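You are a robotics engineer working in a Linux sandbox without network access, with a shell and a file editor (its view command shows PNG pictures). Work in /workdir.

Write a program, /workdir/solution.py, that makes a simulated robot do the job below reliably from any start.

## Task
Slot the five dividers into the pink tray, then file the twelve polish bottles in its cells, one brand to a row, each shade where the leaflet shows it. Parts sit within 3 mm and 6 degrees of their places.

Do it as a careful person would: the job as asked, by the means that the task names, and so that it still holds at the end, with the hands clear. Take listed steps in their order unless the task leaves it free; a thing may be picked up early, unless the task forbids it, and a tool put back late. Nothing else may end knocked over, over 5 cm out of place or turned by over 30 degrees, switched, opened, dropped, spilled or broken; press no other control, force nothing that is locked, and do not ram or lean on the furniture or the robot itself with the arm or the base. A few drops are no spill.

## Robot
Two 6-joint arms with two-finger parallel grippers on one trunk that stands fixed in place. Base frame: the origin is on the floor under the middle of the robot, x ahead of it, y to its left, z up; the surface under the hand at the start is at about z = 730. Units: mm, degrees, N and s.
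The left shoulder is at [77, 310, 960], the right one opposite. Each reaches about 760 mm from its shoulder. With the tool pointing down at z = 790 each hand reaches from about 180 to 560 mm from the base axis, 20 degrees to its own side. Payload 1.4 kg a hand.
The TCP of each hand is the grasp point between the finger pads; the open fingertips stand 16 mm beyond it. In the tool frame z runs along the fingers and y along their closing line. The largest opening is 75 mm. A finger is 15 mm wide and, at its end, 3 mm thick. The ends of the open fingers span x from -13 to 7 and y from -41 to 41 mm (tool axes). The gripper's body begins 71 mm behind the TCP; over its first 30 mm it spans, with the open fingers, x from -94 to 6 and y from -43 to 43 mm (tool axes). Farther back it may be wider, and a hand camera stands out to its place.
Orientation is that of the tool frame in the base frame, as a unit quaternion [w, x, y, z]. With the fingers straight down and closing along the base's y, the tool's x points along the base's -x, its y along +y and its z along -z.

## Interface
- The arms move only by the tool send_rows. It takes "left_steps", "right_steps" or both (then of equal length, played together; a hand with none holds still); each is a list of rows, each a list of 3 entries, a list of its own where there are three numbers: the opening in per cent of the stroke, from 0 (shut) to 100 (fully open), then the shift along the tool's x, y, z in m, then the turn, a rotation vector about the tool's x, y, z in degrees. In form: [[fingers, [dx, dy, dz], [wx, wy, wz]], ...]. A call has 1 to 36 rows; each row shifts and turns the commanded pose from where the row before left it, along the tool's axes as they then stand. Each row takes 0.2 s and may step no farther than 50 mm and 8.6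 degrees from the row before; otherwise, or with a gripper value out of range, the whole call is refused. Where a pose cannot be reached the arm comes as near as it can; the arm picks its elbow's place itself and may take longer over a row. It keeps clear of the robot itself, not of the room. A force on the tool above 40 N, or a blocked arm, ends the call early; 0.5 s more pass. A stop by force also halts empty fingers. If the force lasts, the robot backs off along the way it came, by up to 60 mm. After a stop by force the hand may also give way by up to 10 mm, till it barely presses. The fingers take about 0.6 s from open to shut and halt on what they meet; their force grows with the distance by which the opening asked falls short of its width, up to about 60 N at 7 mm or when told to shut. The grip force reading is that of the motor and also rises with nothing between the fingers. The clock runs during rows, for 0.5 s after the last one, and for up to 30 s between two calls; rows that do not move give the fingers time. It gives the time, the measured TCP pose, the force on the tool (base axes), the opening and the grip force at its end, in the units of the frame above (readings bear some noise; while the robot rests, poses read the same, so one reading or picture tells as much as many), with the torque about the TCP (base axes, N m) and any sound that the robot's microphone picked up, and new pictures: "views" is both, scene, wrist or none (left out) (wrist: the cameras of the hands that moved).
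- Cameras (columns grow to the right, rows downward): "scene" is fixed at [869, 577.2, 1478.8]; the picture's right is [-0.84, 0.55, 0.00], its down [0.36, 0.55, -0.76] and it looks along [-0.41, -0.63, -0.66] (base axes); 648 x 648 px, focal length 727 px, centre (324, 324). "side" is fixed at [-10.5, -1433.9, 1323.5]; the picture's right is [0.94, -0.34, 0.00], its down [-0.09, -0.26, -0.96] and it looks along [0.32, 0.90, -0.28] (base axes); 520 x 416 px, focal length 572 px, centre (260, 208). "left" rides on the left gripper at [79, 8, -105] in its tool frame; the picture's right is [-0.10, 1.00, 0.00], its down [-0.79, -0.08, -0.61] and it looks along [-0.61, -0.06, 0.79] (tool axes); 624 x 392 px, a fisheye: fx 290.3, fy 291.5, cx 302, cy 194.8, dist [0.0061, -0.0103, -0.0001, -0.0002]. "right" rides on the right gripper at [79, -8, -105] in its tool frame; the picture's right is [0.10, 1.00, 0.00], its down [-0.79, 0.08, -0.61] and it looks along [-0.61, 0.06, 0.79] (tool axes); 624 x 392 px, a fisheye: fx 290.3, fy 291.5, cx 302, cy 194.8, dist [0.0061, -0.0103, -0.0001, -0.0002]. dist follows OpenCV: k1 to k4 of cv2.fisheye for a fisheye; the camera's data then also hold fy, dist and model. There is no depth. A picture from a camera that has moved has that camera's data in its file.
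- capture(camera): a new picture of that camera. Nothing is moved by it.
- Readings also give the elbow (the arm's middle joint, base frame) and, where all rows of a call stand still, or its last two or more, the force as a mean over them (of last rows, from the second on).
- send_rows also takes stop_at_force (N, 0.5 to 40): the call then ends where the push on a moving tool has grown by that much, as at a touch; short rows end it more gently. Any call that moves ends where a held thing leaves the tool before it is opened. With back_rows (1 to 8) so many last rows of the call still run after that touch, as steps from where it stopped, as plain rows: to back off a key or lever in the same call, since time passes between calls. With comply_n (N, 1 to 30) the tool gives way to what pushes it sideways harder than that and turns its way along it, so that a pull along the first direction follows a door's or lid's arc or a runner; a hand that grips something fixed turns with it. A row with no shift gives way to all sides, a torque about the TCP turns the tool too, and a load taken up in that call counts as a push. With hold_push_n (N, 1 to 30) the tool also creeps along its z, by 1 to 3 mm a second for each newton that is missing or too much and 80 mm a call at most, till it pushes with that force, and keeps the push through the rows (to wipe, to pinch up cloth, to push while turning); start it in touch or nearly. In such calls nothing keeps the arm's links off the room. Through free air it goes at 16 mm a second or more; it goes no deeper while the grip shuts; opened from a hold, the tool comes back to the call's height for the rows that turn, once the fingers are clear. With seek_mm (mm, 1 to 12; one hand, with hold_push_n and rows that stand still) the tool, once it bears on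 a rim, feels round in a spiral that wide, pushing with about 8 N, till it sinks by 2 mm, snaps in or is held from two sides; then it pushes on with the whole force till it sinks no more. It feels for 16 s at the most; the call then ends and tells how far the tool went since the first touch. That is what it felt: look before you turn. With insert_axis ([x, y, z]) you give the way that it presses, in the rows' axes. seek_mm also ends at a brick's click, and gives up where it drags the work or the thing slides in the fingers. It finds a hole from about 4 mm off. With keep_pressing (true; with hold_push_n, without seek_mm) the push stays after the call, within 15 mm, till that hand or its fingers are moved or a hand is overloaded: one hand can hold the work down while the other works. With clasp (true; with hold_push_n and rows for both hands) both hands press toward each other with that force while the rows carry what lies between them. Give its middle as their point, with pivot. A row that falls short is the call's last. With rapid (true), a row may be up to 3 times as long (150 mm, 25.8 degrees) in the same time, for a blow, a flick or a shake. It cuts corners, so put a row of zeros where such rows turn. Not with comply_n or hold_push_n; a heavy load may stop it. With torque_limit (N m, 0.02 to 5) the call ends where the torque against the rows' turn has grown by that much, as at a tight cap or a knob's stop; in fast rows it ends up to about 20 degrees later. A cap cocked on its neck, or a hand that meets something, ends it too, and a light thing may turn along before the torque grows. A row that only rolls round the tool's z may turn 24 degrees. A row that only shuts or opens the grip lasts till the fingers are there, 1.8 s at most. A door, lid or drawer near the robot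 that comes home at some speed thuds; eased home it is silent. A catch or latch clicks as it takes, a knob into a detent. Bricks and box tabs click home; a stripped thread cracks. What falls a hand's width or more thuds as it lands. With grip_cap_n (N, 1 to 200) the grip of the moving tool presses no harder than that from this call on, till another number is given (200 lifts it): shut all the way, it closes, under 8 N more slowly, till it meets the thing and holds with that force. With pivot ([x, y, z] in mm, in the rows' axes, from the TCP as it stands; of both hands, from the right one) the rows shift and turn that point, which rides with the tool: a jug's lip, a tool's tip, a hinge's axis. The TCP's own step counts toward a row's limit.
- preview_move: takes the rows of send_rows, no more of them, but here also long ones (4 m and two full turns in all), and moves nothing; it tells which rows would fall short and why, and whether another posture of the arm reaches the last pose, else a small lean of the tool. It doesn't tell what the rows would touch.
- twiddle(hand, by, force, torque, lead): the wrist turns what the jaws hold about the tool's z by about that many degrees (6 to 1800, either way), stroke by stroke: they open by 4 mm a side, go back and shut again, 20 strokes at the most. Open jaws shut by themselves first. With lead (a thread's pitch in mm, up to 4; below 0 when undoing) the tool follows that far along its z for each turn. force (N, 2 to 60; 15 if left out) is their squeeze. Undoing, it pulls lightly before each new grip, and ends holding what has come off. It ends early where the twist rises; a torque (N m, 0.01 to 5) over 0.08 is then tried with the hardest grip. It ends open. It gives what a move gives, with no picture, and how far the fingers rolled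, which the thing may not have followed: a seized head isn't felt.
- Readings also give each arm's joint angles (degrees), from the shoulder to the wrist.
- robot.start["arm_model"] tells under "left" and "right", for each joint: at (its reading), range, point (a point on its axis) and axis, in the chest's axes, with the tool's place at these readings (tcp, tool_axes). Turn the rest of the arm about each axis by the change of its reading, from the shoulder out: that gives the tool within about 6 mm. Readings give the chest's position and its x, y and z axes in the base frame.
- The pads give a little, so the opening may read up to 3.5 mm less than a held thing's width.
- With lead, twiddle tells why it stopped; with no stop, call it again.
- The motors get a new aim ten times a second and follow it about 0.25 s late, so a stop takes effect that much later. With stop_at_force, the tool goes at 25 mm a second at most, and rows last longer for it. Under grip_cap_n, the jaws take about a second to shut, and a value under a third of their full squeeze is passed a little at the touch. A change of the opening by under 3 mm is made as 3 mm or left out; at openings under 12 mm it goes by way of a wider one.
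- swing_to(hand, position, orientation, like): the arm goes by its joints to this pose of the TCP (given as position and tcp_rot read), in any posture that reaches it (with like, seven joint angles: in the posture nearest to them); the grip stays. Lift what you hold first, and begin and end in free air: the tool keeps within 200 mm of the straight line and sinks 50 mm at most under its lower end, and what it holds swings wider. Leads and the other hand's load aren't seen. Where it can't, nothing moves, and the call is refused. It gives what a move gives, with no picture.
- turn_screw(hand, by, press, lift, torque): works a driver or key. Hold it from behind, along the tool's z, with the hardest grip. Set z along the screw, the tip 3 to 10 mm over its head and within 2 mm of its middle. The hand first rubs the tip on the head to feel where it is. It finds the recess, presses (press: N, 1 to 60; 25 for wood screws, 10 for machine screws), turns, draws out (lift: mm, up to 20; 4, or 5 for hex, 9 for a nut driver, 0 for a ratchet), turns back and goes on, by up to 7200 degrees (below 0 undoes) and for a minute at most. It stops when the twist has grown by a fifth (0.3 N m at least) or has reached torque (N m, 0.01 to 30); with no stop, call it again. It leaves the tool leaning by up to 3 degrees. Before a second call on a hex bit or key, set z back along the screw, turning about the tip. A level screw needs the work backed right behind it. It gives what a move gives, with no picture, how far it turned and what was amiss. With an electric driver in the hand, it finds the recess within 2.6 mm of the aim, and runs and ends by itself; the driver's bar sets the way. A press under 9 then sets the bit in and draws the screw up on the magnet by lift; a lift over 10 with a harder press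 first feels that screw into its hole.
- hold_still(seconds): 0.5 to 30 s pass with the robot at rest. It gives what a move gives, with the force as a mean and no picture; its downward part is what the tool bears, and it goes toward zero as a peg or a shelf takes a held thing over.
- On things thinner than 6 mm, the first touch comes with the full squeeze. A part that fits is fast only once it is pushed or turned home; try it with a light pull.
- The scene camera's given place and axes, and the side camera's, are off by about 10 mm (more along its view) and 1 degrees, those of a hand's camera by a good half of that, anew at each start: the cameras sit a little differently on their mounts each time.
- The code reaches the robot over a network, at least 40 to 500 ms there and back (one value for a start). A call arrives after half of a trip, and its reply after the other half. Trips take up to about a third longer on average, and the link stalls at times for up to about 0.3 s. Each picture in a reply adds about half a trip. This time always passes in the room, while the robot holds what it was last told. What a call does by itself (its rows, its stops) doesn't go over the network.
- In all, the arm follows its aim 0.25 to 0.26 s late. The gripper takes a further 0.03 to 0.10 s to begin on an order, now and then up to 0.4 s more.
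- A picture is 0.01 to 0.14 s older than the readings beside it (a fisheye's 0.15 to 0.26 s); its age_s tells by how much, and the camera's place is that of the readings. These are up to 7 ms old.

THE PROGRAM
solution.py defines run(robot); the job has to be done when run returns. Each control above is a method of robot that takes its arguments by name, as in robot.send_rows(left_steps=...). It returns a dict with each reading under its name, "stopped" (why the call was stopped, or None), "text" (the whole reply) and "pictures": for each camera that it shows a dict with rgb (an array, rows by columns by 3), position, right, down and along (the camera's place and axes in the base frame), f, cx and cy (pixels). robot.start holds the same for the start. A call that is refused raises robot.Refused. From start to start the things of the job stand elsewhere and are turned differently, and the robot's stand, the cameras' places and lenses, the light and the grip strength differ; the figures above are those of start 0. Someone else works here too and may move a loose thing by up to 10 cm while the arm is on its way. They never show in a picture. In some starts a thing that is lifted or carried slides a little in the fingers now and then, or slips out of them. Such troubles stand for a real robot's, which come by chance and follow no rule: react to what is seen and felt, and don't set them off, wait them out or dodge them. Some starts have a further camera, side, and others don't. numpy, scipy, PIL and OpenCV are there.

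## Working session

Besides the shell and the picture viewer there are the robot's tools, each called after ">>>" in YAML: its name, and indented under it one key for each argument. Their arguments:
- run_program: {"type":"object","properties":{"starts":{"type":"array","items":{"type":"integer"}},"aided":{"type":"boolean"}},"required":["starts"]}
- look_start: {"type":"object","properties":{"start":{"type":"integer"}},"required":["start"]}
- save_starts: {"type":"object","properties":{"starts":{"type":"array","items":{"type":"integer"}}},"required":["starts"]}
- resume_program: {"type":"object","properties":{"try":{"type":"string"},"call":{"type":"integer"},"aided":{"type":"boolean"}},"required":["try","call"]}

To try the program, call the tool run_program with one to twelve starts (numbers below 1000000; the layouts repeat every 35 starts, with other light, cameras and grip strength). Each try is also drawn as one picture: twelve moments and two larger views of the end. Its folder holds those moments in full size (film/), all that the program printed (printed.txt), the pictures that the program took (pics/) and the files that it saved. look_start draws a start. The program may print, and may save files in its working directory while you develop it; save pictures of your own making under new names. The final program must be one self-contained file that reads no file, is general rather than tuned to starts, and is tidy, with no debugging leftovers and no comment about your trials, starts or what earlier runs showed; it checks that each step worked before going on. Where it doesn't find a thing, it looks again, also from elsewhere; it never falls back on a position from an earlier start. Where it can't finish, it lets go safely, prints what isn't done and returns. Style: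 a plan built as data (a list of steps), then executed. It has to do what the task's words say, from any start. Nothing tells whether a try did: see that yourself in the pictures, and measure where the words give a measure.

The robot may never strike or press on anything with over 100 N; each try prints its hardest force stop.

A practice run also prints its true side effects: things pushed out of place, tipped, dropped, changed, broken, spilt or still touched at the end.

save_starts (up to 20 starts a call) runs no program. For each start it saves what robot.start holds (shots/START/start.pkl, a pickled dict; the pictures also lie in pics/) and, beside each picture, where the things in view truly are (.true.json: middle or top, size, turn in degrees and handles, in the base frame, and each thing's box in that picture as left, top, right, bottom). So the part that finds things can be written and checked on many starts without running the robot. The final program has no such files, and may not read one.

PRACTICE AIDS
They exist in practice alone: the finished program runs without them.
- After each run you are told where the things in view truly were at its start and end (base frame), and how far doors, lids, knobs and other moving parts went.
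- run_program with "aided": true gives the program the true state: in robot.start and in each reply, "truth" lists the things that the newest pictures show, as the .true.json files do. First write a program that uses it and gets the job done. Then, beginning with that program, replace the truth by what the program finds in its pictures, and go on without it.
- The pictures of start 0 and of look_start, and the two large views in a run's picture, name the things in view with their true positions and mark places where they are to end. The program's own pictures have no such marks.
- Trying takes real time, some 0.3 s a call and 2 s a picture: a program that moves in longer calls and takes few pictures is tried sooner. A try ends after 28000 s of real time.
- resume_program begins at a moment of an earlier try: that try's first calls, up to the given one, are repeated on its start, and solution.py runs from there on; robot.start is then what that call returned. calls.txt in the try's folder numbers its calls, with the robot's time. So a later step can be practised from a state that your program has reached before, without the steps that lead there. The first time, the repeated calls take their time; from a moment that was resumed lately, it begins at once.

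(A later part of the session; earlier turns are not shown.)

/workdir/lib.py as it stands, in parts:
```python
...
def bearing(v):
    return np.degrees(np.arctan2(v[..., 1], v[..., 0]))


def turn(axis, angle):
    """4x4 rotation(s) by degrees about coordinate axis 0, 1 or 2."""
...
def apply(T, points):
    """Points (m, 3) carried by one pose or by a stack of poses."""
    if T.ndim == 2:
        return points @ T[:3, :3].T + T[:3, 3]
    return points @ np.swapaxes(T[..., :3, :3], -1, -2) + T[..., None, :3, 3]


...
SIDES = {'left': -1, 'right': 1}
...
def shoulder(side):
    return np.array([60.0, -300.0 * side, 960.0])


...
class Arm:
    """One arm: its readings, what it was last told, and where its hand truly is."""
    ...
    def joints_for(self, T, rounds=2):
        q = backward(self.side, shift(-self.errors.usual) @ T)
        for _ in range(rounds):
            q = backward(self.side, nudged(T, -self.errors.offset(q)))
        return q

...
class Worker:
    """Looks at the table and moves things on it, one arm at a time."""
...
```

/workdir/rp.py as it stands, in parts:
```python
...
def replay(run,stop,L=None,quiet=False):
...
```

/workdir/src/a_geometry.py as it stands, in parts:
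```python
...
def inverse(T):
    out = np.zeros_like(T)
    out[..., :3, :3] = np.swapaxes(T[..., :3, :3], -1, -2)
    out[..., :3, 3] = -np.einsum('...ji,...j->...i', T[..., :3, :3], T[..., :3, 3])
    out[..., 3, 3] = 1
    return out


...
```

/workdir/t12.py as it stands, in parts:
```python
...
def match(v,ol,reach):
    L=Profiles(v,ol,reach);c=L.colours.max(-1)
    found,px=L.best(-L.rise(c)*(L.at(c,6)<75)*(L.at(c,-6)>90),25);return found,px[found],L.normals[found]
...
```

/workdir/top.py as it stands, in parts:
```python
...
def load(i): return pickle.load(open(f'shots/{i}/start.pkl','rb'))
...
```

>>> run_program:
  starts: [0,4,5,8,17,26]

```text
start 0: the program ran to its end; ended at 1230 s after 590 calls; force stops 0; side effects: none; picture: runs/024_start0/film.png
truly, at the start (base frame, mm): long divider middle [370.0, 70.0, 749.0], turned -90.0 degrees; long divider middle [407.0, 70.0, 749.0], turned -90.0 degrees; short divider middle [357.0, -100.0, 749.0], turned -90.0 degrees; short divider middle [390.0, -100.0, 749.0], turned -90.0 degrees; short divider middle [423.0, -100.0, 749.0], turned -90.0 degrees; polish bottle middle [672.0, -161.0, 770.0], turned 2.0 degrees; polish bottle middle [560.0, 125.0, 776.0], turned -5.0 degrees; polish bottle middle [553.0, -283.0, 776.0], turned -115.0 degrees; polish bottle middle [533.0, 198.0, 776.0], turned 99.0 degrees; polish bottle middle [470.0, 150.0, 778.0], turned -104.0 degrees; polish bottle middle [364.0, -259.0, 778.0], turned 21.0 degrees; polish bottle middle [561.0, 252.0, 778.0], turned -1.0 degrees; polish bottle middle [362.0, -206.0, 778.0], turned 114.0 degrees; polish bottle middle [644.0, -226.0, 772.0], turned -128.0 degrees; polish bottle middle [470.0,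 225.0, 772.0], turned -83.0 degrees; polish bottle middle [578.0, -226.0, 772.0], turned -130.0 degrees
truly, at the end (base frame, mm): long divider middle [553.0, -16.0, 753.0], turned -80.0 degrees; long divider middle [512.0, -23.0, 753.0], turned -80.0 degrees; short divider middle [526.0, 21.0, 753.0], turned 10.0 degrees; short divider middle [540.0, -60.0, 753.0], turned -170.0 degrees; short divider middle [533.0, -20.0, 753.0], turned -170.0 degrees; polish bottle middle [563.0, 50.0, 780.0], turned 102.0 degrees; polish bottle middle [569.0, 7.0, 780.0], turned -82.0 degrees; polish bottle middle [580.0, -34.0, 780.0], turned -87.0 degrees; polish bottle middle [583.0, -75.0, 780.0], turned 99.0 degrees; polish bottle middle [523.0, 41.0, 782.0], turned 160.0 degrees; polish bottle middle [529.0, 1.0, 782.0], turned 106.0 degrees; polish bottle middle [536.0, -40.0, 782.0], turned 24.0 degrees; polish bottle middle [544.0, -81.0, 782.0], turned -159.0 degrees; polish bottle middle [483.0, 35.0, 776.0], turned -170.0 degrees; polish bottle middle [488.0, -7.0, 776.0], turned 7.0 degrees; polish bottle middle [496.0, -48.0, 776.0], turned -82.0 degrees
Trouble: the long divider 1 would not go in
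Trouble: the long divider 1 would not go in
Trouble: the long divider 1 would not go in
Trouble: the long divider 1 would not go in
Trouble: the pink is not where it was
Trouble: the pink is not where it was
Trouble: the pink is not where it was
debug stop

start 4: the program ran to its end; ended at 1351 s after 586 calls; force stops 0; side effects: none; picture: runs/024_start4/film.png
truly, at the start (base frame, mm): long divider middle [270.0, 20.0, 749.0], turned -90.0 degrees; long divider middle [307.0, 20.0, 749.0], turned -90.0 degrees; short divider middle [257.0, -150.0, 749.0], turned -90.0 degrees; short divider middle [290.0, -150.0, 749.0], turned -90.0 degrees; short divider middle [323.0, -150.0, 749.0], turned -90.0 degrees; polish bottle middle [440.0, -230.0, 776.0], turned -90.0 degrees; polish bottle middle [516.0, 86.0, 776.0], turned 31.0 degrees; polish bottle middle [441.0, -318.0, 776.0], turned -104.0 degrees; polish bottle middle [510.0, 153.0, 776.0], turned -39.0 degrees; polish bottle middle [370.0, 100.0, 778.0], turned -104.0 degrees; polish bottle middle [302.0, -351.0, 778.0], turned -53.0 degrees; polish bottle middle [533.0, 216.0, 778.0], turned 22.0 degrees; polish bottle middle [491.0, -411.0, 742.0], turned -180.0 degrees; polish bottle middle [615.0, -322.0, 743.0], turned -155.0 degrees; polish bottle middle [391.0, 157.0, 772.0], turned 72.0 degrees; polish bottle middle [536.0, -239.0, 772.0], turned -38.0 degrees
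truly, at the end (base frame, mm): long divider middle [482.0, -60.0, 753.0], turned -90.0 degrees; long divider middle [442.0, -60.0, 753.0], turned -90.0 degrees; short divider middle [461.0, -101.0, 753.0], turned 180.0 degrees; short divider middle [462.0, -18.0, 753.0], turned 0.0 degrees; short divider middle [462.0, -60.0, 753.0], turned 180.0 degrees; polish bottle middle [502.0, 2.0, 780.0], turned -89.0 degrees; polish bottle middle [503.0, -40.0, 780.0], turned 96.0 degrees; polish bottle middle [503.0, -82.0, 780.0], turned -88.0 degrees; polish bottle middle [504.0, -122.0, 780.0], turned -89.0 degrees; polish bottle middle [464.0, 1.0, 782.0], turned -150.0 degrees; polish bottle middle [461.0, -40.0, 782.0], turned -127.0 degrees; polish bottle middle [461.0, -79.0, 782.0], turned 68.0 degrees; polish bottle middle [462.0, -122.0, 782.0], turned -113.0 degrees; polish bottle middle [423.0, 3.0, 776.0], turned 1.0 degrees; polish bottle middle [421.0, -38.0, 776.0], turned 179.0 degrees; polish bottle middle [420.0, -80.0, 776.0], turned -88.0 degrees
All dividers and bottles are in their places.

start 5: the program ran to its end; ended at 728 s after 327 calls; force stops 0; side effects: none; picture: runs/024_start5/film.png
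truly, at the start (base frame, mm): long divider middle [320.0, 20.0, 749.0], turned -90.0 degrees; long divider middle [357.0, 20.0, 749.0], turned -90.0 degrees; short divider middle [307.0, -150.0, 749.0], turned -90.0 degrees; short divider middle [340.0, -150.0, 749.0], turned -90.0 degrees; short divider middle [373.0, -150.0, 749.0], turned -90.0 degrees; polish bottle middle [515.0, -254.0, 776.0], turned -155.0 degrees; polish bottle middle [666.0, 58.0, 745.0], turned -134.0 degrees; polish bottle middle [658.0, -203.0, 745.0], turned 106.0 degrees; polish bottle middle [476.0, 186.0, 776.0], turned -58.0 degrees; polish bottle middle [387.0, 61.0, 778.0], turned 90.0 degrees; polish bottle middle [374.0, -299.0, 778.0], turned -88.0 degrees; polish bottle middle [530.0, 194.0, 778.0], turned 88.0 degrees; polish bottle middle [580.0, -412.0, 772.0], turned 13.0 degrees; polish bottle middle [643.0, -284.0, 766.0], turned -51.0 degrees; polish bottle middle [385.0, 166.0, 772.0], turned -87.0 degrees; polish bottle middle [501.0, -313.0, 772.0], turned -8.0 degrees
truly, at the end (base frame, mm): long divider middle [528.0, -67.0, 753.0], turned -90.0 degrees; long divider middle [487.0, -67.0, 753.0], turned -90.0 degrees; short divider middle [508.0, -107.0, 753.0], turned 180.0 degrees; short divider middle [508.0, -67.0, 753.0], turned 180.0 degrees; short divider middle [507.0, -26.0, 753.0], turned 180.0 degrees; polish bottle middle [547.0, -6.0, 780.0], turned -91.0 degrees; polish bottle middle [650.0, 61.0, 745.0], turned -135.0 degrees; polish bottle middle [658.0, -203.0, 745.0], turned 106.0 degrees; polish bottle middle [476.0, 186.0, 776.0], turned -58.0 degrees; polish bottle middle [387.0, 61.0, 778.0], turned 89.0 degrees; polish bottle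 middle [374.0, -299.0, 778.0], turned -88.0 degrees; polish bottle middle [530.0, 194.0, 778.0], turned 88.0 degrees; polish bottle middle [580.0, -412.0, 772.0], turned 13.0 degrees; polish bottle middle [643.0, -284.0, 766.0], turned -51.0 degrees; polish bottle middle [385.0, 166.0, 772.0], turned -87.0 degrees; polish bottle middle [501.0, -313.0, 772.0], turned -8.0 degrees
CALL 157 stopped in row 7 (left hand): the held thing left the tool; the commanded pose is now the measured one 
Trouble: the left arm stopped short: stopped in row 7 (left hand): the held thing left the tool; the commanded pose is now the measured one
Trouble: the grey slipped out of the fingers
Trouble: the grey is not where it was
Trouble: the grey is not where it was
Trouble: the grey is not where it was
Trouble: the grey is not where it was
Trouble: the grey is not where it was
debug stop

start 8: the program ran to its end; ended at 1822 s after 727 calls; force stops 0; side effects: none; picture: runs/024_start8/film.png
truly, at the start (base frame, mm): long divider middle [270.0, 70.0, 749.0], turned -90.0 degrees; long divider middle [307.0, 70.0, 749.0], turned -90.0 degrees; short divider middle [257.0, -100.0, 749.0], turned -90.0 degrees; short divider middle [290.0, -100.0, 749.0], turned -90.0 degrees; short divider middle [323.0, -100.0, 749.0], turned -90.0 degrees; polish bottle middle [466.0, -181.0, 776.0], turned 84.0 degrees; polish bottle middle [532.0, 144.0, 776.0], turned 50.0 degrees; polish bottle middle [612.0, -223.0, 770.0], turned -93.0 degrees; polish bottle middle [419.0, 215.0, 776.0], turned -11.0 degrees; polish bottle middle [353.0, 30.0, 778.0], turned -66.0 degrees; polish bottle middle [327.0, -359.0, 742.0], turned -6.0 degrees; polish bottle middle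 [510.0, 225.0, 778.0], turned -104.0 degrees; polish bottle middle [483.0, -369.0, 742.0], turned 14.0 degrees; polish bottle middle [513.0, -181.0, 772.0], turned -83.0 degrees; polish bottle middle [465.0, 181.0, 772.0], turned -88.0 degrees; polish bottle middle [575.0, -174.0, 766.0], turned -14.0 degrees
truly, at the end (base frame, mm): long divider middle [442.0, -11.0, 753.0], turned -92.0 degrees; long divider middle [483.0, -12.0, 753.0], turned -92.0 degrees; short divider middle [461.0, -52.0, 753.0], turned 178.0 degrees; short divider middle [463.0, 29.0, 753.0], turned -2.0 degrees; short divider middle [462.0, -12.0, 753.0], turned 178.0 degrees; polish bottle middle [505.0, 49.0, 780.0], turned 90.0 degrees; polish bottle middle [503.0, 8.0, 780.0], turned 87.0 degrees; polish bottle middle [502.0, -33.0, 780.0], turned -89.0 degrees; polish bottle middle [501.0, -74.0, 780.0], turned -92.0 degrees; polish bottle middle [464.0, 50.0, 782.0], turned 33.0 degrees; polish bottle middle [464.0, 8.0, 782.0], turned 123.0 degrees; polish bottle middle [463.0, -31.0, 782.0], turned -121.0 degrees; polish bottle middle [461.0, -73.0, 782.0], turned 165.0 degrees; polish bottle middle [423.0, 50.0, 776.0], turned -90.0 degrees; polish bottle middle [422.0, 10.0, 776.0], turned -91.0 degrees; polish bottle middle [419.0, -31.0, 776.0], turned 87.0 degrees
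Trouble: the orange would not go in
Trouble: the orange would not go in
Trouble: the orange would not go in
Trouble: the orange would not go in
Trouble: the fingers missed the green
Trouble: the green is not where it was
Trouble: the grey is not where it was
debug stop

start 17: the program ran to its end; ended at 1340 s after 644 calls; force stops 0; side effects: none; picture: runs/024_start17/film.png
truly, at the start (base frame, mm): long divider middle [220.0, 20.0, 749.0], turned -90.0 degrees; long divider middle [257.0, 20.0, 749.0], turned -90.0 degrees; short divider middle [207.0, -150.0, 749.0], turned -90.0 degrees; short divider middle [240.0, -150.0, 749.0], turned -90.0 degrees; short divider middle [273.0, -150.0, 749.0], turned -90.0 degrees; polish bottle middle [417.0, -211.0, 776.0], turned 171.0 degrees; polish bottle middle [475.0, 57.0, 776.0], turned 48.0 degrees; polish bottle middle [494.0, -224.0, 776.0], turned -112.0 degrees; polish bottle middle [367.0, 184.0, 776.0], turned -166.0 degrees; polish bottle middle [355.0, 79.0, 778.0], turned 160.0 degrees; polish bottle middle [350.0, -414.0, 742.0], turned 172.0 degrees; polish bottle middle [490.0, 166.0, 778.0], turned 106.0 degrees; polish bottle middle [385.0, -342.0, 778.0], turned 63.0 degrees; polish bottle middle [540.0, -326.0, 766.0], turned 178.0 degrees; polish bottle middle [452.0, 215.0, 772.0], turned 178.0 degrees; polish bottle middle [478.0, -316.0, 772.0], turned 13.0 degrees
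truly, at the end (base frame, mm): long divider middle [390.0, -60.0, 753.0], turned -91.0 degrees; long divider middle [431.0, -61.0, 753.0], turned -91.0 degrees; short divider middle [410.0, -101.0, 753.0], turned 179.0 degrees; short divider middle [412.0, -19.0, 753.0], turned -1.0 degrees; short divider middle [411.0, -60.0, 753.0], turned -1.0 degrees; polish bottle middle [454.0, 0.0, 780.0], turned -91.0 degrees; polish bottle middle [451.0, -40.0, 780.0], turned 89.0 degrees; polish bottle middle [450.0, -82.0, 780.0], turned -92.0 degrees; polish bottle middle [449.0, -124.0, 780.0], turned -90.0 degrees; polish bottle middle [413.0, 1.0, 782.0], turned -79.0 degrees; polish bottle middle [410.0, -41.0, 782.0], turned -158.0 degrees; polish bottle middle [410.0, -79.0, 782.0], turned 31.0 degrees; polish bottle middle [410.0, -121.0, 782.0], turned 77.0 degrees; polish bottle middle [370.0, 2.0, 776.0], turned 180.0 degrees; polish bottle middle [370.0, -39.0, 776.0], turned 89.0 degrees; polish bottle middle [370.0, -80.0, 776.0], turned -92.0 degrees
Trouble: the long divider 1 would not go in
Trouble: the orange would not go in
Trouble: the orange would not go in
All dividers and bottles are in their places.

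start 26: the program ran to its end; ended at 1074 s after 447 calls; force stops 0; side effects: none; picture: runs/024_start26/film.png
truly, at the start (base frame, mm): long divider middle [220.0, 70.0, 749.0], turned -90.0 degrees; long divider middle [257.0, 70.0, 749.0], turned -90.0 degrees; short divider middle [207.0, -100.0, 749.0], turned -90.0 degrees; short divider middle [240.0, -100.0, 749.0], turned -90.0 degrees; short divider middle [273.0, -100.0, 749.0], turned -90.0 degrees; polish bottle middle [377.0, -192.0, 776.0], turned -111.0 degrees; polish bottle middle [271.0, 193.0, 776.0], turned -158.0 degrees; polish bottle middle [458.0, -256.0, 776.0], turned -169.0 degrees; polish bottle middle [365.0, 182.0, 776.0], turned -176.0 degrees; polish bottle middle [343.0, 108.0, 778.0], turned -124.0 degrees; polish bottle middle [290.0, -339.0, 772.0], turned -69.0 degrees; polish bottle middle [455.0, 205.0, 778.0], turned 131.0 degrees; polish bottle middle [229.0, -203.0, 778.0], turned 180.0 degrees; polish bottle middle [469.0, -191.0, 772.0], turned -21.0 degrees; polish bottle middle [410.0, 263.0, 772.0], turned 57.0 degrees; polish bottle middle [523.0, -256.0, 766.0], turned 156.0 degrees
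truly, at the end (base frame, mm): long divider middle [433.0, -15.0, 753.0], turned -89.0 degrees; long divider middle [392.0, -16.0, 753.0], turned -89.0 degrees; short divider middle [413.0, -56.0, 753.0], turned 1.0 degrees; short divider middle [412.0, -16.0, 753.0], turned 1.0 degrees; short divider middle [411.0, 25.0, 753.0], turned 1.0 degrees; polish bottle middle [452.0, 46.0, 780.0], turned -87.0 degrees; polish bottle middle [451.0, 6.0, 780.0], turned 89.0 degrees; polish bottle middle [453.0, -35.0, 780.0], turned -91.0 degrees; polish bottle middle [455.0, -76.0, 780.0], turned -90.0 degrees; polish bottle middle [412.0, 47.0, 782.0], turned -4.0 degrees; polish bottle middle [411.0, 6.0, 782.0], turned -142.0 degrees; polish bottle middle [413.0, -37.0, 782.0], turned 28.0 degrees; polish bottle middle [414.0, -79.0, 782.0], turned -104.0 degrees; polish bottle middle [371.0, 45.0, 776.0], turned 1.0 degrees; polish bottle middle [371.0, 5.0, 776.0], turned 1.0 degrees; polish bottle middle [371.0, -38.0, 776.0], turned -179.0 degrees
All dividers and bottles are in their places.
```

```bash
cd /workdir; ls runs/024_start4; head -5 runs/024_start4/calls.txt; grep -rl "truly" runs/024_start4 | head; ./lg 024_start4 0 900 | grep -v ' look \| held \| over ' | cut -c1-150 | awk '$1>100' | head -190
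```

```text
calls.pkl
calls.txt
end.pkl
film
film.png
log.txt
pics
printed.txt
solution.py
1 2.0 s swing_to
2 3.5 s swing_to
3 9.9 s send_rows
4 10.1 s capture
5 14.4 s send_rows
runs/024_start4/solution.py
105 take tray miss [-0.9 -0.4 -0.3 0 -0.2 -0.1] width 5.6/2.5
109 MOVE tray right 0.6 grip [-41 -82.2 33] [0 0 -1] to [454.4 -67.4 736] [0 0 1]
113 take tray miss [0.1 -0.5 -0.9 -0.1 -0.4 0] width 2.5/2.5
117 MOVE short divider 3 right 4.3 grip [-3.8 0 27.7] [0.3 0 -1] to [457 -109.3 740] [0 0 1]
119 recognise short divider 3 [0.3 0.7 0 0 0 -0.2] 0.84 53
121 take short divider 3 miss [0.1 1.3 1.1 0 -0.1 0.2] width 1.6/2.0
126 down 1 [-0.4 -0.4 -1.6 -0.4 -0.3 -1.1]
127 down 2 [3.8 0 2.1 3.8 0 3.1]
128 down 3 [2.8 0.6 3.2 2.8 0.3 4.2]
131 recognise short divider 3 [-1.9 -0.2 -4.5 -0.1 0.4 0] 0.84 53
131 SEATED short divider 3 [0.8 0.2]
140 recognise long divider 1 [0.5 1.5 0.7 -0.1 0 0] 0.86 312
140 recognise long divider 2 [0.2 0.5 0.5 0 0 -0.1] 0.83 293
140 recognise short divider 1 [0.1 1 -0.4 0 -0.1 0.3] 0.64 205
140 recognise short divider 2 [0.6 2.2 -1.1 0 -0.2 0.3] 0.73 202
140 recognise short divider 3 [0.2 1 -0.2 0 0.2 0.2] 0.59 199
140 CHECK ['short divider 2'] [[1.3 0.4 1.8 2.3 1.5]
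140 MOVE short divider 2 right 4.1 grip [4.6 0 27.5] [-0.3 0 -0.9] to [459.2 -26.6 740] [0 0 1]
143 recognise short divider 2 [-0.6 -1.7 1.3 0 0.2 -0.2] 0.84 53
145 take short divider 2 miss [1 0.7 -0.5 0.1 0 -0.1] width 1.6/2.0
150 down 1 [-0.1 -0.3 1.1 -0.1 0.4 0.8]
151 down 2 [-2.7 -0.7 3.1 -2.8 0 2.3]
152 down 3 [-1.7 -0.7 3.9 -1.7 -0.7 3.1]
155 recognise short divider 2 [-0.7 -1 -3.4 0 0.7 -0.2] 0.84 53
155 SEATED short divider 2 [0.4 0.3]
164 recognise long divider 1 [0.2 0.3 0 0 0 0] 0.89 312
164 recognise long divider 2 [0.2 1.3 -0.3 -0.2 0 0] 0.89 292
164 recognise short divider 1 [0 0.3 0.1 0 0 0] 0.72 206
164 recognise short divider 2 [0.8 2 -1.2 0 -0.2 0.2] 0.73 197
164 recognise short divider 3 [0.1 0.4 0.1 0 0 0] 0.70 200
164 CHECK [] [[1.6 1.7 1.9 2.1 1.8]
171 recognise red [0.7 0.1 0 0 0 0] 0.53 328
171 faces red 90.5 [1.7 1.7 1.7 1.7 1.6 1.6 1.6 1.6]
171 MOVE red right 1.6 grip [-1.8 1.5 72.4] [0.4 -0.3 -0.9] to [502.2 -5.5 740] [0 0 1]
173 recognise red [0 0.7 0 0 0 0] 0.67 111
175 take red miss [0.8 0.1 0.6 0.1 0 -0.1] width 17.1/18.0
180 down 1 [0.3 2.2 -1.5 0.4 2.1 -1.5]
183 down 1 [-1.2 1.6 -1.2 -1.1 1.5 -1.2]
186 down 1 [1.7 1.4 -1.5 1.7 1.1 -1.5]
189 down 1 [-1.5 -0.9 -1.5 -1.3 -1.2 -1.5]
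192 recognise red [-0.7 -1 1 0.3 -0.4 0] 0.55 85
192 MOVE red right 1.8 grip [-1.4 2.5 72.1] [0.3 -0.5 -0.8] to [500.9 -2.6 740] [0 0 1]
194 recognise red [0 -0.1 0 0 0 0] 0.51 88
196 take red miss [-1.1 0.4 -1.3 0.1 0 0] width 17.4/18.0
201 down 1 [-0.9 1.3 -0.5 -0.7 1.1 -0.5]
204 recognise red [-0.3 -0.1 0 0.3 -0.3 0] 0.55 87
204 SEATED red [1.9 0.1]
211 recognise grey [0.4 1.7 0 0 0 0] 0.46 330
211 faces grey 26.0 [1.7 1.7 1.4 1.3 1.3 1.3 1.3 1.3]
211 MOVE grey right 2.8 grip [-3.6 0.6 71.4] [0.7 -0.1 -0.7] to [500.1 -44.4 740] [0 0 1]
214 recognise grey [0 -0.8 0 0 0 0] 0.52 107
216 take grey miss [-0.7 -0.6 -0.8 0.3 -0.3 0.2] width 17.4/18.0
221 down 1 [4 -4 23.4 2.3 -3.7 23.4]
224 down 1 [3.2 -4.2 24 2.2 -2.8 23.9]
227 down 1 [-2.6 3.4 -0.2 -2.1 3.2 -0.2]
230 down 1 [-1.8 3.3 -0.1 -1.5 3 -0.1]
233 down 1 [-0.3 1.8 -0.1 -0.3 1.3 -0.1]
236 recognise grey [1.2 1.9 -0.4 0 -0.7 0] 0.63 83
236 SEATED grey [1.6 0.4]
242 recognise pink [0.5 -0.2 0 0 0 0] 0.54 327
242 faces pink 74.3 [1.7 1.7 1.7 1.6 1.3 1.3 1.3 1.2]
242 MOVE pink right 1.6 grip [-0.3 1.7 72.7] [0.1 -0.3 -0.9] to [505.1 -85.1 740] [0 0 1]
244 recognise pink [0.4 0.3 0 0 0 0] 0.60 109
246 take pink miss [0.1 0.3 0.7 -0.1 0 0.1] width 17.1/18.0
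251 down 1 [0.1 2 -0.6 0.2 2 -0.6]
254 down 1 [-0.4 0.2 -0.6 -0.3 -0.1 -0.6]
257 recognise pink [-0.2 -0.4 0.1 0.2 -0.5 0] 0.62 87
257 SEATED pink [0.9 0.1]
264 recognise blue [0.5 0.6 0 0 0 0] 0.43 328
264 faces blue 139.2 [1.8 1.7 1.7 1.7 1.2 1.2 1.1 1.1]
264 MOVE blue right 4.2 grip [0 4 71] [0 -0.8 -0.6] to [502.9 -124.3 740] [0 0 1]
267 recognise blue [-0.7 -0.3 0 0 0 0] 0.70 97
269 take blue miss [1.7 1 -0.5 -0.3 0.3 0] width 17.4/18.0
274 down 1 [1.8 4.1 0.5 1.7 4.1 0.5]
277 down 1 [-2.2 -1.8 -0.4 -2.3 -1.8 -0.4]
280 down 1 [0 2.3 0.1 0 2.2 0.1]
283 down 1 [-1.2 -0.3 0.1 -1.2 -0.5 0.1]
286 recognise blue [1.2 0.4 -0.6 -0.1 -0.3 0] 0.56 83
286 SEATED blue [1.7 0.2]
286 MOVE orange left 1.3 grip [-1.3 -1.1 76.7] [0.3 0.2 -0.9] to [461.9 -1.3 740] [0 0 1]
289 recognise orange [0.2 0.3 0 0 0 0] 0.79 102
291 take orange miss [2.4 0.7 1.1 -0.4 0.5 0.2] width 16.4/16.8
296 down 1 [-0.7 0.9 -1 -0.7 0.6 -1]
299 recognise orange [-7 -0.3 0.5 -0.3 0.2 0] 0.34 76
299 MOVE orange left 1.6 grip [-1.8 -1.5 76.4] [0.4 0.3 -0.9] to [469.4 -0.2 740] [0 0 1]
301 recognise orange [1.3 0.9 0 0 0 0] 0.44 79
303 take orange miss [-0.2 0.2 -0.1 0.2 -0.1 -0.1] width 16.7/16.8
308 down 1 [0.3 -0.6 2.6 0.2 -0.4 2.6]
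311 recognise orange [1.7 -0.3 -3.1 0.2 -0.1 0] 0.52 79
311 SEATED orange [1.7 0]
311 MOVE white right 2.2 grip [-0.3 -1.7 76.7] [0.1 0.3 -0.9] to [461.3 -41.3 740] [0 0 1]
314 recognise white [0.7 -1.3 0 0 0 0] 0.63 102
316 take white miss [0.6 1.3 1 -0.2 0.1 0] width 16.4/16.8
321 down 1 [0.5 0.2 1 0.4 0.3 1]
324 recognise white [-1.5 -0.4 -1.5 0.1 0 0] 0.51 76
324 SEATED white [1.4 0]
324 MOVE purple left 2.7 grip [-2.5 1.4 76.1] [0.5 -0.3 -0.8] to [461.7 -81.7 740] [0 0 1]
327 recognise purple [0.2 1.3 0 0 0 0] 0.68 110
329 take purple miss [1 -1.3 -0.1 0.1 -0.1 0.1] width 16.7/16.8
334 down 1 [0.3 -2.3 0.1 0.4 -1.9 0.1]
337 down 1 [-2 0.7 -0.2 -1.8 0.5 -0.2]
340 down 1 [-1.1 -0.3 0.6 -0.9 -0.2 0.6]
343 recognise purple [0.7 -2.4 -1.1 -0.2 -0.4 0] 0.46 82
343 SEATED purple [1.8 0]
350 recognise green [0.5 0.1 -1.5 -1.9 0.1 -0.4] 0.64 324
350 MOVE green right 8.1 grip [-13.2 0 76.8] [0.9 0 -0.3] to [472 187 736] [0 0 1]
352 recognise green [-0.3 -0.9 4.8 4.6 -0.1 -0.1] 0.80 113
354 take green miss [1.2 4 -7.7 -0.7 -0.6 -0.5] width 15.5/16.8
360 down 1 [2 -0.3 2.1 1.8 -0.1 2.1]
363 recognise green [4.4 0.1 -2.6 0.1 0.4 0] 0.67 81
363 MOVE green left 3.3 grip [0 3.3 75.8] [0 -0.7 -0.8] to [459.9 -124.1 740] [0 0 1]
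366 recognise green [0.1 -1.6 0 0 0 0] 0.67 112
368 take green miss [1.1 -1.4 0.3 0.2 0 -0.1] width 16.7/16.8
373 down 1 [-2.7 1.4 -1 -2.4 1.1 -1]
376 down 1 [2.3 2.5 0.1 2.1 2.1 0.1]
379 down 1 [-0.8 -0.3 0.2 -0.9 -0.5 0.2]
382 recognise green [0.6 1.4 -0.7 -0.4 0 0] 0.34 83
382 SEATED green [1 0]
389 recognise yellow [0.2 -0.7 -0.1 0.1 0 2.1] 0.46 242
389 MOVE yellow right 14.6 grip [-10.7 0 41.6] [0.8 0 0.6] to [376 -171.8 749] [0.5 -0.9 0]
391 recognise yellow [-2.4 -3 1.7 -0.1 0.2 0.8] 0.62 66
393 take yellow miss [-1 -1.6 -1.8 0.2 -0.2 0] width 16.1/17.0
398 down 1 [0.3 -1.4 -4.7 0.7 -1.3 -4.7]
401 recognise yellow [-0.3 0.9 4.7 2.1 1.2 0] 0.71 68
407 recognise yellow [-0.3 -6 -1.9 0.1 -0.1 2.6] 0.66 254
407 MOVE yellow right 3.5 grip [-7.8 0 55.1] [0.9 0 -0.5] to [524 157 736] [0 0 1]
409 recognise yellow [1.9 1.2 1.2 2.9 2 -1.8] 0.76 94
411 take yellow miss [-1.9 5.6 -4 -1 -1.1 -0.9] width 16.7/17.0
417 down 1 [2.9 1.7 2.4 2.7 1.8 2.4]
420 recognise yellow [10 5.7 -2.9 0 0.3 0] 0.65 89
427 recognise yellow [-0.2 -0.2 0 0 0 0] 0.58 245
427 faces yellow 111.9 [2 1.7 1.7 1.7]
427 MOVE yellow left 1.4 grip [0.4 2.3 64.4] [-0.1 -0.5 -0.9] to [420.7 -0.8 740] [0 0 1]
429 recognise yellow [0.3 0.1 0 0 0 0] 0.77 85
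431 take yellow miss [-0.1 0.4 -1.6 0 -0.1 0] width 16.4/17.0
436 down 1 [3.4 0.1 0.6 3.1 0.1 0.6]
439 down 1 [-0.9 2.5 0.5 -0.8 2.3 0.5]
442 down 1 [1.7 -0.4 0.7 1.3 -0.6 0.7]
445 recognise yellow [0.4 -0.4 -1.2 -0.7 -0.2 0] 0.50 62
445 SEATED yellow [1.6 0.1]
451 recognise teal [1.2 0.6 0 0 0 0] 0.54 245
451 faces teal 73.2 [5.1 1.7 1.7 1.7 1.6 1.6 1.6 1.5]
451 MOVE teal left 1.6 grip [1.7 0 64.7] [-0.3 0 -0.9] to [420.8 -43 740] [0 0 1]
453 recognise teal [-1.8 0.2 0 0 0 0] 0.56 81
455 take teal miss [0.4 -1.7 1.2 0.3 0 -0.2] width 16.4/17.0
460 down 1 [-0.1 -1 -0.7 -0.2 -0.9 -0.7]
463 recognise teal [-0.8 0 0.2 -0.1 -0.2 0] 0.74 62
463 SEATED teal [1.2 0.3]
470 recognise brown [-0.1 -0.8 0 0 0 0] 0.52 245
470 faces brown 50.0 [2.3 1.7 1.7 1.5 1.4 1.4 1.4 1.3]
470 MOVE brown right 1.3 grip [-1.7 0 64.7] [0.3 0 -0.9] to [419.9 -83.6 740] [0 0 1]
472 recognise brown [0.2 -0.4 0 0 0 0] 0.63 81
474 take brown miss [1.3 -1.7 -0.8 0.2 0 0.2] width 16.1/17.0
479 down 1 [-1.7 0.1 0.1 -1.5 0.2 0.1]
482 recognise brown [0.4 0.3 -0.6 0.1 -0.3 0] 0.55 63
482 SEATED brown [1.3 0.2]
488 recognise black [0.8 0.2 0 0 0 0] 0.46 255
488 faces black 62.7 [2.4 2.4 2.4 2.3 2.3 2.2 2 2]
488 MOVE black right 2.7 grip [-0.8 2.2 64.4] [0.2 -0.4 -0.9] to [420.4 -125.3 740] [0 0 1]
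490 recognise black [-0.3 -2.4 0 0 0 0] 0.43 84
492 take black miss [-1.6 0.4 -2 -0.2 -0.4 0.1] width 16.1/17.0
497 down 1 [-0.6 0.6 0.6 -0.5 0.4 0.6]
500 recognise black [0.4 1.3 -1.1 0.1 -0.2 0] 0.78 63
500 SEATED black [0.8 0.2]
509 recognise red [0.3 1.8 0 0 0 0] 0.52 316
509 recognise grey [-0.3 0.7 0 0 0 0] 0.43 321
509 recognise pink [0 -0.3 0 0 0 0] 0.52 315
509 recognise blue [-0.2 -0.1 0 0 0 0] 0.64 308
509 recognise orange [0.4 -0.2 0 0 0 0] 0.54 291
509 recognise white [0.4 -0.2 0 0 0 0] 0.36 301
509 recognise purple [-1.2 -0.5 0 0 0 0] 0.54 296
509 recognise green [-0.6 -1.6 0 0 0 0] 0.56 281
509 recognise yellow [0.5 -0.1 0 0 0 0] 0.56 189
509 recognise teal [-0.2 0 0 0 0 0] 0.62 225
509 recognise brown [-0.2 -0.3 0 0 0 0] 0.60 229
509 recognise black [0 -0.2 0 0 0 0] 0.55 178
509 CHECK ['grey', 'purple'] [[1.5 2.4 1.2 1.6 2.2 1.2 2.7 0.9 1.8 1.4 1.4 0.6]
509 MOVE grey right 3.3 grip [0 2.3 72.4] [0 -0.5 -0.9] to [503.1 -42.5 740] [0 0 1]
512 recognise grey [-0.9 1.1 0 0 0 0] 0.36 89
514 take grey miss [-0.4 0.8 -0.5 -0.1 -0.2 -0.1] width 17.1/18.0
519 down 1 [-2 2.3 0 -1.8 2 0]
522 down 1 [0.3 0.3 0 0.3 0.1 0]
525 recognise grey [-0.9 0.2 -0.5 0.1 -0.3 0] 0.36 90
525 SEATED grey [1.3 0]
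525 MOVE purple right 1.8 grip [1.1 -1.3 76.7] [-0.2 0.3 -0.9] to [461.9 -83.3 740] [0 0 1]
527 recognise purple [0 0.3 0 0 0 0] 0.51 77
529 take purple miss [-0.5 -0.4 -0.5 0.1 -0.1 0] width 16.1/16.8
534 down 1 [-2.2 -0.6 -1 -2.2 -0.6 -1]
537 down 1 [-1.8 0.9 -1.6 -1.5 1.1 -1.6]
540 down 1 [-2.3 -1.2 -0.7 -2.1 -1 -0.7]
```

```bash
cd /workdir; cat rec.py; cat > t70.py <<'E'
"""extract glide/look records from a run"""
import sys,pickle,rp,numpy as np
run=sys.argv[1];L=rp.own(run);R=[];W=[]
g=L.Arm.glide;snd=L.Arm.send;wt=L.Worker.watch;ini=L.Worker.__init__;lk=L.Worker.look
last={}
def send(a,commands,opening=None):
    q0,l0=a.q.copy(),a.link.copy();snd(a,commands,opening);last[a.name]=dict(q0=q0,l0=l0,cmd=np.array(commands),q1=a.q.copy(),l1=a.link.copy())
def glide(a,*goals,pace):
    p0=a.pose;g(a,*goals,pace=pace);w=W[0]
    R.append(dict(k='glide',n=a.robot.n,arm=a.name,p0=p0,goal=goals[-1],p1=a.pose,qg=a.joints_for(L.inverse(a.trim)@goals[-1],3),held=w.held and w.held.name,pace=pace,by=sys._getframe(1).f_code.co_name,**last[a.name]))
def watch(w,a):
    p0,h0,t0=a.pose,w.hold,w.table.tray;v=wt(w,a)
    R.append(dict(k='watch',n=a.robot.n,arm=a.name,p0=p0,h0=h0,t0=t0,p1=a.pose,h1=w.hold,t1=w.table.tray,held=w.held.name,b=v.match['board'].share,t=v.match['tray'].share,place=w.held.place));return v
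def init(s,r): ini(s,r);W.append(s)
L.Arm.glide=glide;L.Arm.send=send;L.Worker.watch=watch;L.Worker.__init__=init;L.tripped=lambda *a:None;L.print=lambda *a:None
rp.replay(run,9999,L,True)
pickle.dump(R,open(f'cache/rec_{run}.pkl','wb'));print(run,len(R))
E
export OMP_NUM_THREADS=1 OPENBLAS_NUM_THREADS=1; time (for s in 4 17 26 0 8; do echo 024_start$s; done | xargs -P2 -n1 python3 t70.py)
```

```text
import pickle,cv2,numpy as np
class Rec:
    """records every call; pictures as png-coded bytes"""
    def __init__(s,robot):
        s.r=robot;s.start=robot.start;s.Refused=robot.Refused;s.f=open('calls.pkl','wb');s.n=0;s.put('start',{},s.start)
    def put(s,name,kw,r):
        r=dict(r);r['pictures']={k:dict(p,rgb=cv2.imencode('.png',p['rgb'])[1]) for k,p in (r.get('pictures') or {}).items()}
        pickle.dump((name,kw,r),s.f);s.f.flush();s.last=r
    def __getattr__(s,name):
        def call(**kw):
            r=getattr(s.r,name)(**kw);s.n+=1;s.put(name,kw,r)
            if r.get('stopped') or 'out of reach' in r['text']: print('CALL',s.n,r.get('stopped'),r['text'][-200:] if not r.get('stopped') else '')
            return r
        return call
def calls(path):
    f=open(path,'rb')
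    while True:
        try: name,kw,r=pickle.load(f)
        except EOFError: return
        for p in r['pictures'].values(): p['rgb']=cv2.imdecode(p['rgb'],1)
        yield name,kw,r
024_start17 308
024_start4 264
024_start26 204
024_start0 285
024_start8 328
real	3m36.343s
user	6m6.634s
sys	0m1.791s
```

```bash
cd /workdir; cat > t71.py <<'E'
import pickle,glob,sys
from lib import *
np.set_printoptions(precision=2,suppress=True,linewidth=200)
rows=[]
for f in sorted(glob.glob('cache/rec_%s*.pkl'%sys.argv[1])):
    R=pickle.load(open(f,'rb'))
    for i,r in enumerate(R[:-1]):
        if r['k']=='glide' and r['by']=='bring' and r['held'] and 'div' not in r['held'] and R[i+1]['k']=='watch' and r['goal'][2,3]<r['p0'][2,3]:
            w=R[i+1];side=SIDES[r['arm']];A=turn(2,bearing(r['goal'][:3,3]-shoulder(side)))[:3,:3]
            ctl=(r['p1']-r['goal'])[:3,3]@A;trim=(w['p1']-w['p0'])[:3,3]@A
            b=lambda p,h:(p@h)[:3,3]
            hold=(b(w['p1'],w['h1'])-b(w['p1'],w['h0']))@A
            pt=b(w['p1'],w['h1']);tr=(apply(w['t1']@inverse(w['t0']),pt)-pt)@A
            lat=(r['goal']-r['p0'])[:3,3]@A
            first=R[i-2]['k']=='glide' and R[i-2]['by']!='bring' or R[i-2]['k']=='watch'
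            rows.append(dict(f=f[-12:-4],n=r['n'],ctl=ctl,trim=trim,hold=hold,tr=tr,lat=lat,q=r['qg'],dq=r['l1']-r['qg'],mv=r['qg']-r['l0'],cmd=r['cmd'],r=r,prev=R[i-1]['k']))
ok=[r for r in rows if abs(r['ctl'][2])<5]
print(len(rows),len(ok))
for k in ('ctl','trim','hold','tr','lat','dq'):
    a=np.array([r[k] for r in ok]);print(k,'mean',a.mean(0),'sd',a.std(0),'mad',1.48*np.median(abs(a-np.median(a,0)),0))
a=np.array([r['trim']+r['hold']-r['tr'] for r in ok]);print('pic total',a.mean(0),a.std(0))
a=np.array([r['trim']+r['hold']-r['tr']+r['ctl'] for r in ok]);print('all',a.mean(0),a.std(0))
if len(sys.argv)>2:
  for r in ok[:int(sys.argv[2])]: print(r['n'],r['prev'][0],'ctl',r['ctl'].round(1),'lat',r['lat'][:2].round(1),'mv',r['mv'].round(1),'dq',r['dq'].round(1))
E
python3 t71.py 024 45
```

```text
200 177
ctl mean [-0.98  0.3  -0.31] sd [0.86 1.31 0.81] mad [0.82 1.09 0.71]
trim mean [ 0.1  -0.11  0.02] sd [0.64 1.05 0.44] mad [0.46 0.84 0.3 ]
hold mean [-0.01 -0.1   0.07] sd [0.66 0.49 0.42] mad [0.12 0.14 0.09]
tr mean [0.42 0.26 0.  ] sd [1.59 1.34 0.  ] mad [0.27 0.35 0.  ]
lat mean [ -0.92  -0.31 -44.38] sd [3.38 2.43 1.98] mad [2.89 2.15 1.78]
dq mean [ 0.08 -0.04  0.08  0.16  0.05  0.12] sd [0.13 0.16 0.28 0.32 0.18 0.14] mad [0.12 0.16 0.26 0.27 0.16 0.16]
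pic total [-0.34 -0.46  0.09] [1.8  1.87 0.57]
all [-1.31 -0.17 -0.21] [1.83 2.06 0.85]
273 g ctl [-0.6  1.6  1.7] lat [-5.6 -1.4] mv [-0.2  3.5  2.1 -3.7 -0.4 -0.2] dq [ 0.2 -0.3  0.1  0.2  0.2  0.2]
276 g ctl [-2.5  1.6  0.1] lat [ 1.9 -3. ] mv [-0.2  3.7  3.3 -7.5  0.1 -0.2] dq [ 0.2 -0.3  0.2  0.7  0.1 -0. ]
279 g ctl [-2.8  0.   0.2] lat [ 3.1 -0.8] mv [-0.   3.7  3.9 -8.5 -0.   0.2] dq [ 0.  -0.2 -0.   1.   0.  -0.1]
298 w ctl [-2.8 -3.4  0.2] lat [0.3 0. ] mv [ -0.6   1.7   8.6 -12.8  -2.1   0.4] dq [ 0.3 -0.2 -0.   0.8 -0.   0.3]
301 g ctl [-3.3 -0.2  0.5] lat [ 4.4 -0.3] mv [ 0.1  4.   3.1 -7.7 -0.1 -0.2] dq [ 0.1 -0.1 -0.6  1.7  0.5  0.4]
310 g ctl [0.5 0.1 1.6] lat [-3.7  2.3] mv [-0.1  3.4  2.6 -4.2  0.1 -1.2] dq [ 0.1 -0.1 -0.3  0.3  0.4  0.5]
322 w ctl [-2.5 -1.2 -1. ] lat [ 1.3 -0.9] mv [ 0.2  2.8  5.1 -8.4  0.  -0. ] dq [ 0.1 -0.2  0.5  0.1 -0.   0. ]
325 g ctl [-1.2 -2.  -0.1] lat [4.7 1.5] mv [-0.1  3.8  3.4 -7.8 -0.3 -0.2] dq [ 0.2  0.  -0.2  0.5 -0.   0.2]
328 g ctl [-1.7 -0.5 -0.2] lat [1.6 1.4] mv [-0.   2.7  5.  -8.4  0.1 -0.1] dq [ 0.   0.1 -0.4  0.9 -0.1  0.2]
346 w ctl [-2.7 -2.  -1.3] lat [0.6 1.5] mv [-0.2  2.   5.9 -8.7 -0.7 -0.2] dq [ 0.2 -0.  -0.1  1.   0.3  0.2]
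349 g ctl [-1.6 -0.4 -0.7] lat [ 4.9 -1.3] mv [ 0.2  2.9  4.5 -8.6 -0.1 -0.1] dq [ 0.1 -0.4  0.8 -0.4  0.1  0.2]
352 g ctl [-0.8 -2.5 -1. ] lat [3.  2.6] mv [-0.3  2.8  3.8 -7.2 -0.5 -0.4] dq [ 0.3  0.1 -0.2  0.3  0.2  0.2]
355 g ctl [-1.4  0.1 -0.2] lat [ 5. -4.] mv [ 0.5  3.8  1.9 -6.   0.1  0.1] dq [ 0.  -0.2  0.3  0.2  0.1  0.2]
375 w ctl [-0.2  0.8  0.3] lat [-2.1  3.5] mv [ 0.1  1.6  7.5 -9.8 -0.7  0. ] dq [ 0.2 -0.2  0.1  0.2  0.7 -0. ]
378 g ctl [-0.2 -0.5  0.5] lat [2.2 0.6] mv [-0.   3.   4.2 -8.  -0.5  0.3] dq [ 0.  -0.2  0.1  0.1  0.4  0.1]
391 w ctl [-1.2 -1.5 -1. ] lat [0.5 0.2] mv [ 0.3  3.9  4.3 -8.1  0.6  0.3] dq [ 0.1 -0.1  0.4 -0.2 -0.1 -0. ]
404 w ctl [-0.8 -0.5 -0.6] lat [-2.3 -0.9] mv [ 0.1  3.1  4.8 -7.5  0.3  0.2] dq [-0.1 -0.2  0.4 -0.3 -0.   0.2]
416 w ctl [-1.5  0.1 -1. ] lat [-1.4  0.5] mv [ 0.3  3.   5.3 -8.   0.3  0.1] dq [ 0.   0.1 -0.2  0.6  0.   0.1]
419 g ctl [-1.3  0.2 -1.1] lat [1.1 2.2] mv [ 0.4  2.7  5.5 -8.8 -0.1 -0.3] dq [ 0.1 -0.   0.2  0.1  0.2  0.3]
431 w ctl [-0.6  1.   0.2] lat [-1.6 -1.1] mv [ 0.   3.   5.1 -7.5  0.   0.1] dq [ 0.1 -0.  -0.1  0.3 -0.   0.1]
443 w ctl [-1.3 -0.7 -1. ] lat [-0.9  0. ] mv [ 0.1  3.6  4.3 -7.6 -0.1 -0.1] dq [-0.1  0.   0.1  0.2  0.1  0.1]
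446 g ctl [-1.3  0.1 -0.4] lat [2.2 0.9] mv [ 0.1  4.3  3.3 -7.4 -0.3  0. ] dq [-0.  -0.1  0.1  0.2 -0.1  0. ]
459 w ctl [0.4 1.1 1. ] lat [-1.  -0.6] mv [ 0.   2.2  6.6 -9.1 -0.4  0. ] dq [-0.   0.1 -0.4  0.4  0.3 -0. ]
478 w ctl [-1.1  1.1 -0.4] lat [-0.8  0.6] mv [ 0.2  4.2  3.9 -8.3 -0.1 -0.6] dq [ 0.1 -0.   0.1  0.2  0.   0.2]
497 w ctl [-0.3 -1.4 -1. ] lat [-3.9  3.5] mv [-0.1  3.1  5.3 -7.6  0.4  0.1] dq [ 0.1  0.   0.2 -0.2 -0.2 -0.1]
500 g ctl [-0.2 -0.2 -0.8] lat [-1.3 -5.4] mv [ 0.9  3.3  4.4 -7.4  0.3  0.6] dq [ 0.1 -0.1  0.4 -0.4  0.  -0.1]
503 g ctl [-0.2 -1.5 -0.1] lat [-1.2  3.3] mv [-0.2  3.2  4.9 -7.8 -0.1  0.2] dq [ 0.2  0.  -0.1  0.1  0.1  0.3]
522 w ctl [-1.4 -1.7 -0.3] lat [0.8 0.7] mv [ 0.1  5.9  2.6 -8.8 -0.2 -0. ] dq [-0.2 -0.2  0.2  0.1  0.1  0. ]
540 w ctl [-0.9 -0.6  0.4] lat [ 2.6 -0.6] mv [ 0.1  4.8  2.6 -7.9  0.4 -0.2] dq [-0.1 -0.2  0.1  0.2 -0.   0.1]
543 g ctl [-0.3 -0.1  0. ] lat [1.8 1.3] mv [ 0.2  5.3  1.6 -6.4  0.3  0.4] dq [-0.  -0.1  0.2 -0.1 -0.   0.1]
294 w ctl [-1.2 -0.1 -0.1] lat [-0.8  0.4] mv [ 0.2  2.8  5.4 -8.2  0.2  0.1] dq [ 0.  -0.   0.1  0.2  0.1 -0.1]
313 w ctl [-0.9 -0.5 -0.6] lat [1.7 2. ] mv [-0.2  2.4  4.9 -7.7  0.1 -0. ] dq [ 0.2  0.1 -0.1  0.2  0.3  0.1]
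326 w ctl [-0.3  0.9 -1. ] lat [-1.8 -1.6] mv [-0.1  1.8  7.1 -9.6  0.   0.1] dq [ 0.1  0.1 -0.  -0.  -0.  -0.1]
344 w ctl [-0.5 -0.1 -1.1] lat [-5.  -1.7] mv [-0.1  2.9  6.  -8.2  0.2  0.2] dq [ 0.1  0.3 -0.3  0.3  0.3  0.3]
364 w ctl [-0.2  0.1  0.6] lat [-1.3  4. ] mv [ 0.2  4.5  3.8 -7.5 -1.  -0.2] dq [ 0.1 -0.1 -0.2  0.3  0.2 -0. ]
367 g ctl [-0.5 -0.4 -0. ] lat [-2.4 -3. ] mv [-0.6  3.9  4.6 -8.4 -0.3  0. ] dq [ 0.1  0.  -0.1  0.3  0.3 -0. ]
381 w ctl [-0.2 -1.2 -0.8] lat [-2.3  2. ] mv [-0.1  3.5  5.1 -8.1  0.1 -0.2] dq [ 0.1  0.2 -0.1  0.1 -0.1  0.1]
387 g ctl [ 0.4 -1.7  0.6] lat [-10.3  -5. ] mv [ 0.9  2.1  7.5 -8.7  0.2  0.8] dq [ 0.2 -0.  -0.1  0.1  0.   0.2]
393 g ctl [-0.3 -2.2  0.3] lat [-11.4  -4.6] mv [ 0.7  1.8  7.6 -8.5  0.   0.7] dq [ 0.3 -0.  -0.   0.1 -0.   0.1]
398 w ctl [-0.1 -1.1 -1.1] lat [-8.8 -3.9] mv [ 0.7  2.2  6.6 -7.9  0.2  1. ] dq [ 0.1  0.2 -0.2  0.1  0.   0.1]
404 g ctl [ 0.  -1.   0.6] lat [-10.2  -5.3] mv [ 1.   2.2  7.4 -8.5  0.3  0.9] dq [ 0.1 -0.3  0.5 -0.5 -0.1  0.1]
410 g ctl [-0.   1.7  0.6] lat [-10.3  -5.5] mv [ 0.9  2.4  6.9 -8.   0.2  0.7] dq [-0.2 -0.  -0.1  0.2  0.2  0.3]
415 w ctl [-0.6 -1.1  1.5] lat [ 1.6 -0.3] mv [ 1.5  4.5  4.  -9.1  2.8  1.5] dq [ 0.2 -0.3  0.1  0.1  0.1  0.3]
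427 w ctl [ 0.1 -1.3 -0.9] lat [-4.6  2.7] mv [-0.1  3.1  5.7 -8.   0.3  0.1] dq [ 0.1 -0.1  0.4 -0.6 -0.2 -0. ]
433 g ctl [-0.4  0.8 -0.5] lat [-10.8  -5. ] mv [ 0.9  2.   7.8 -8.8  0.3  1.1] dq [-0.2 -0.1  0.3 -0.2 -0.   0.5]
```

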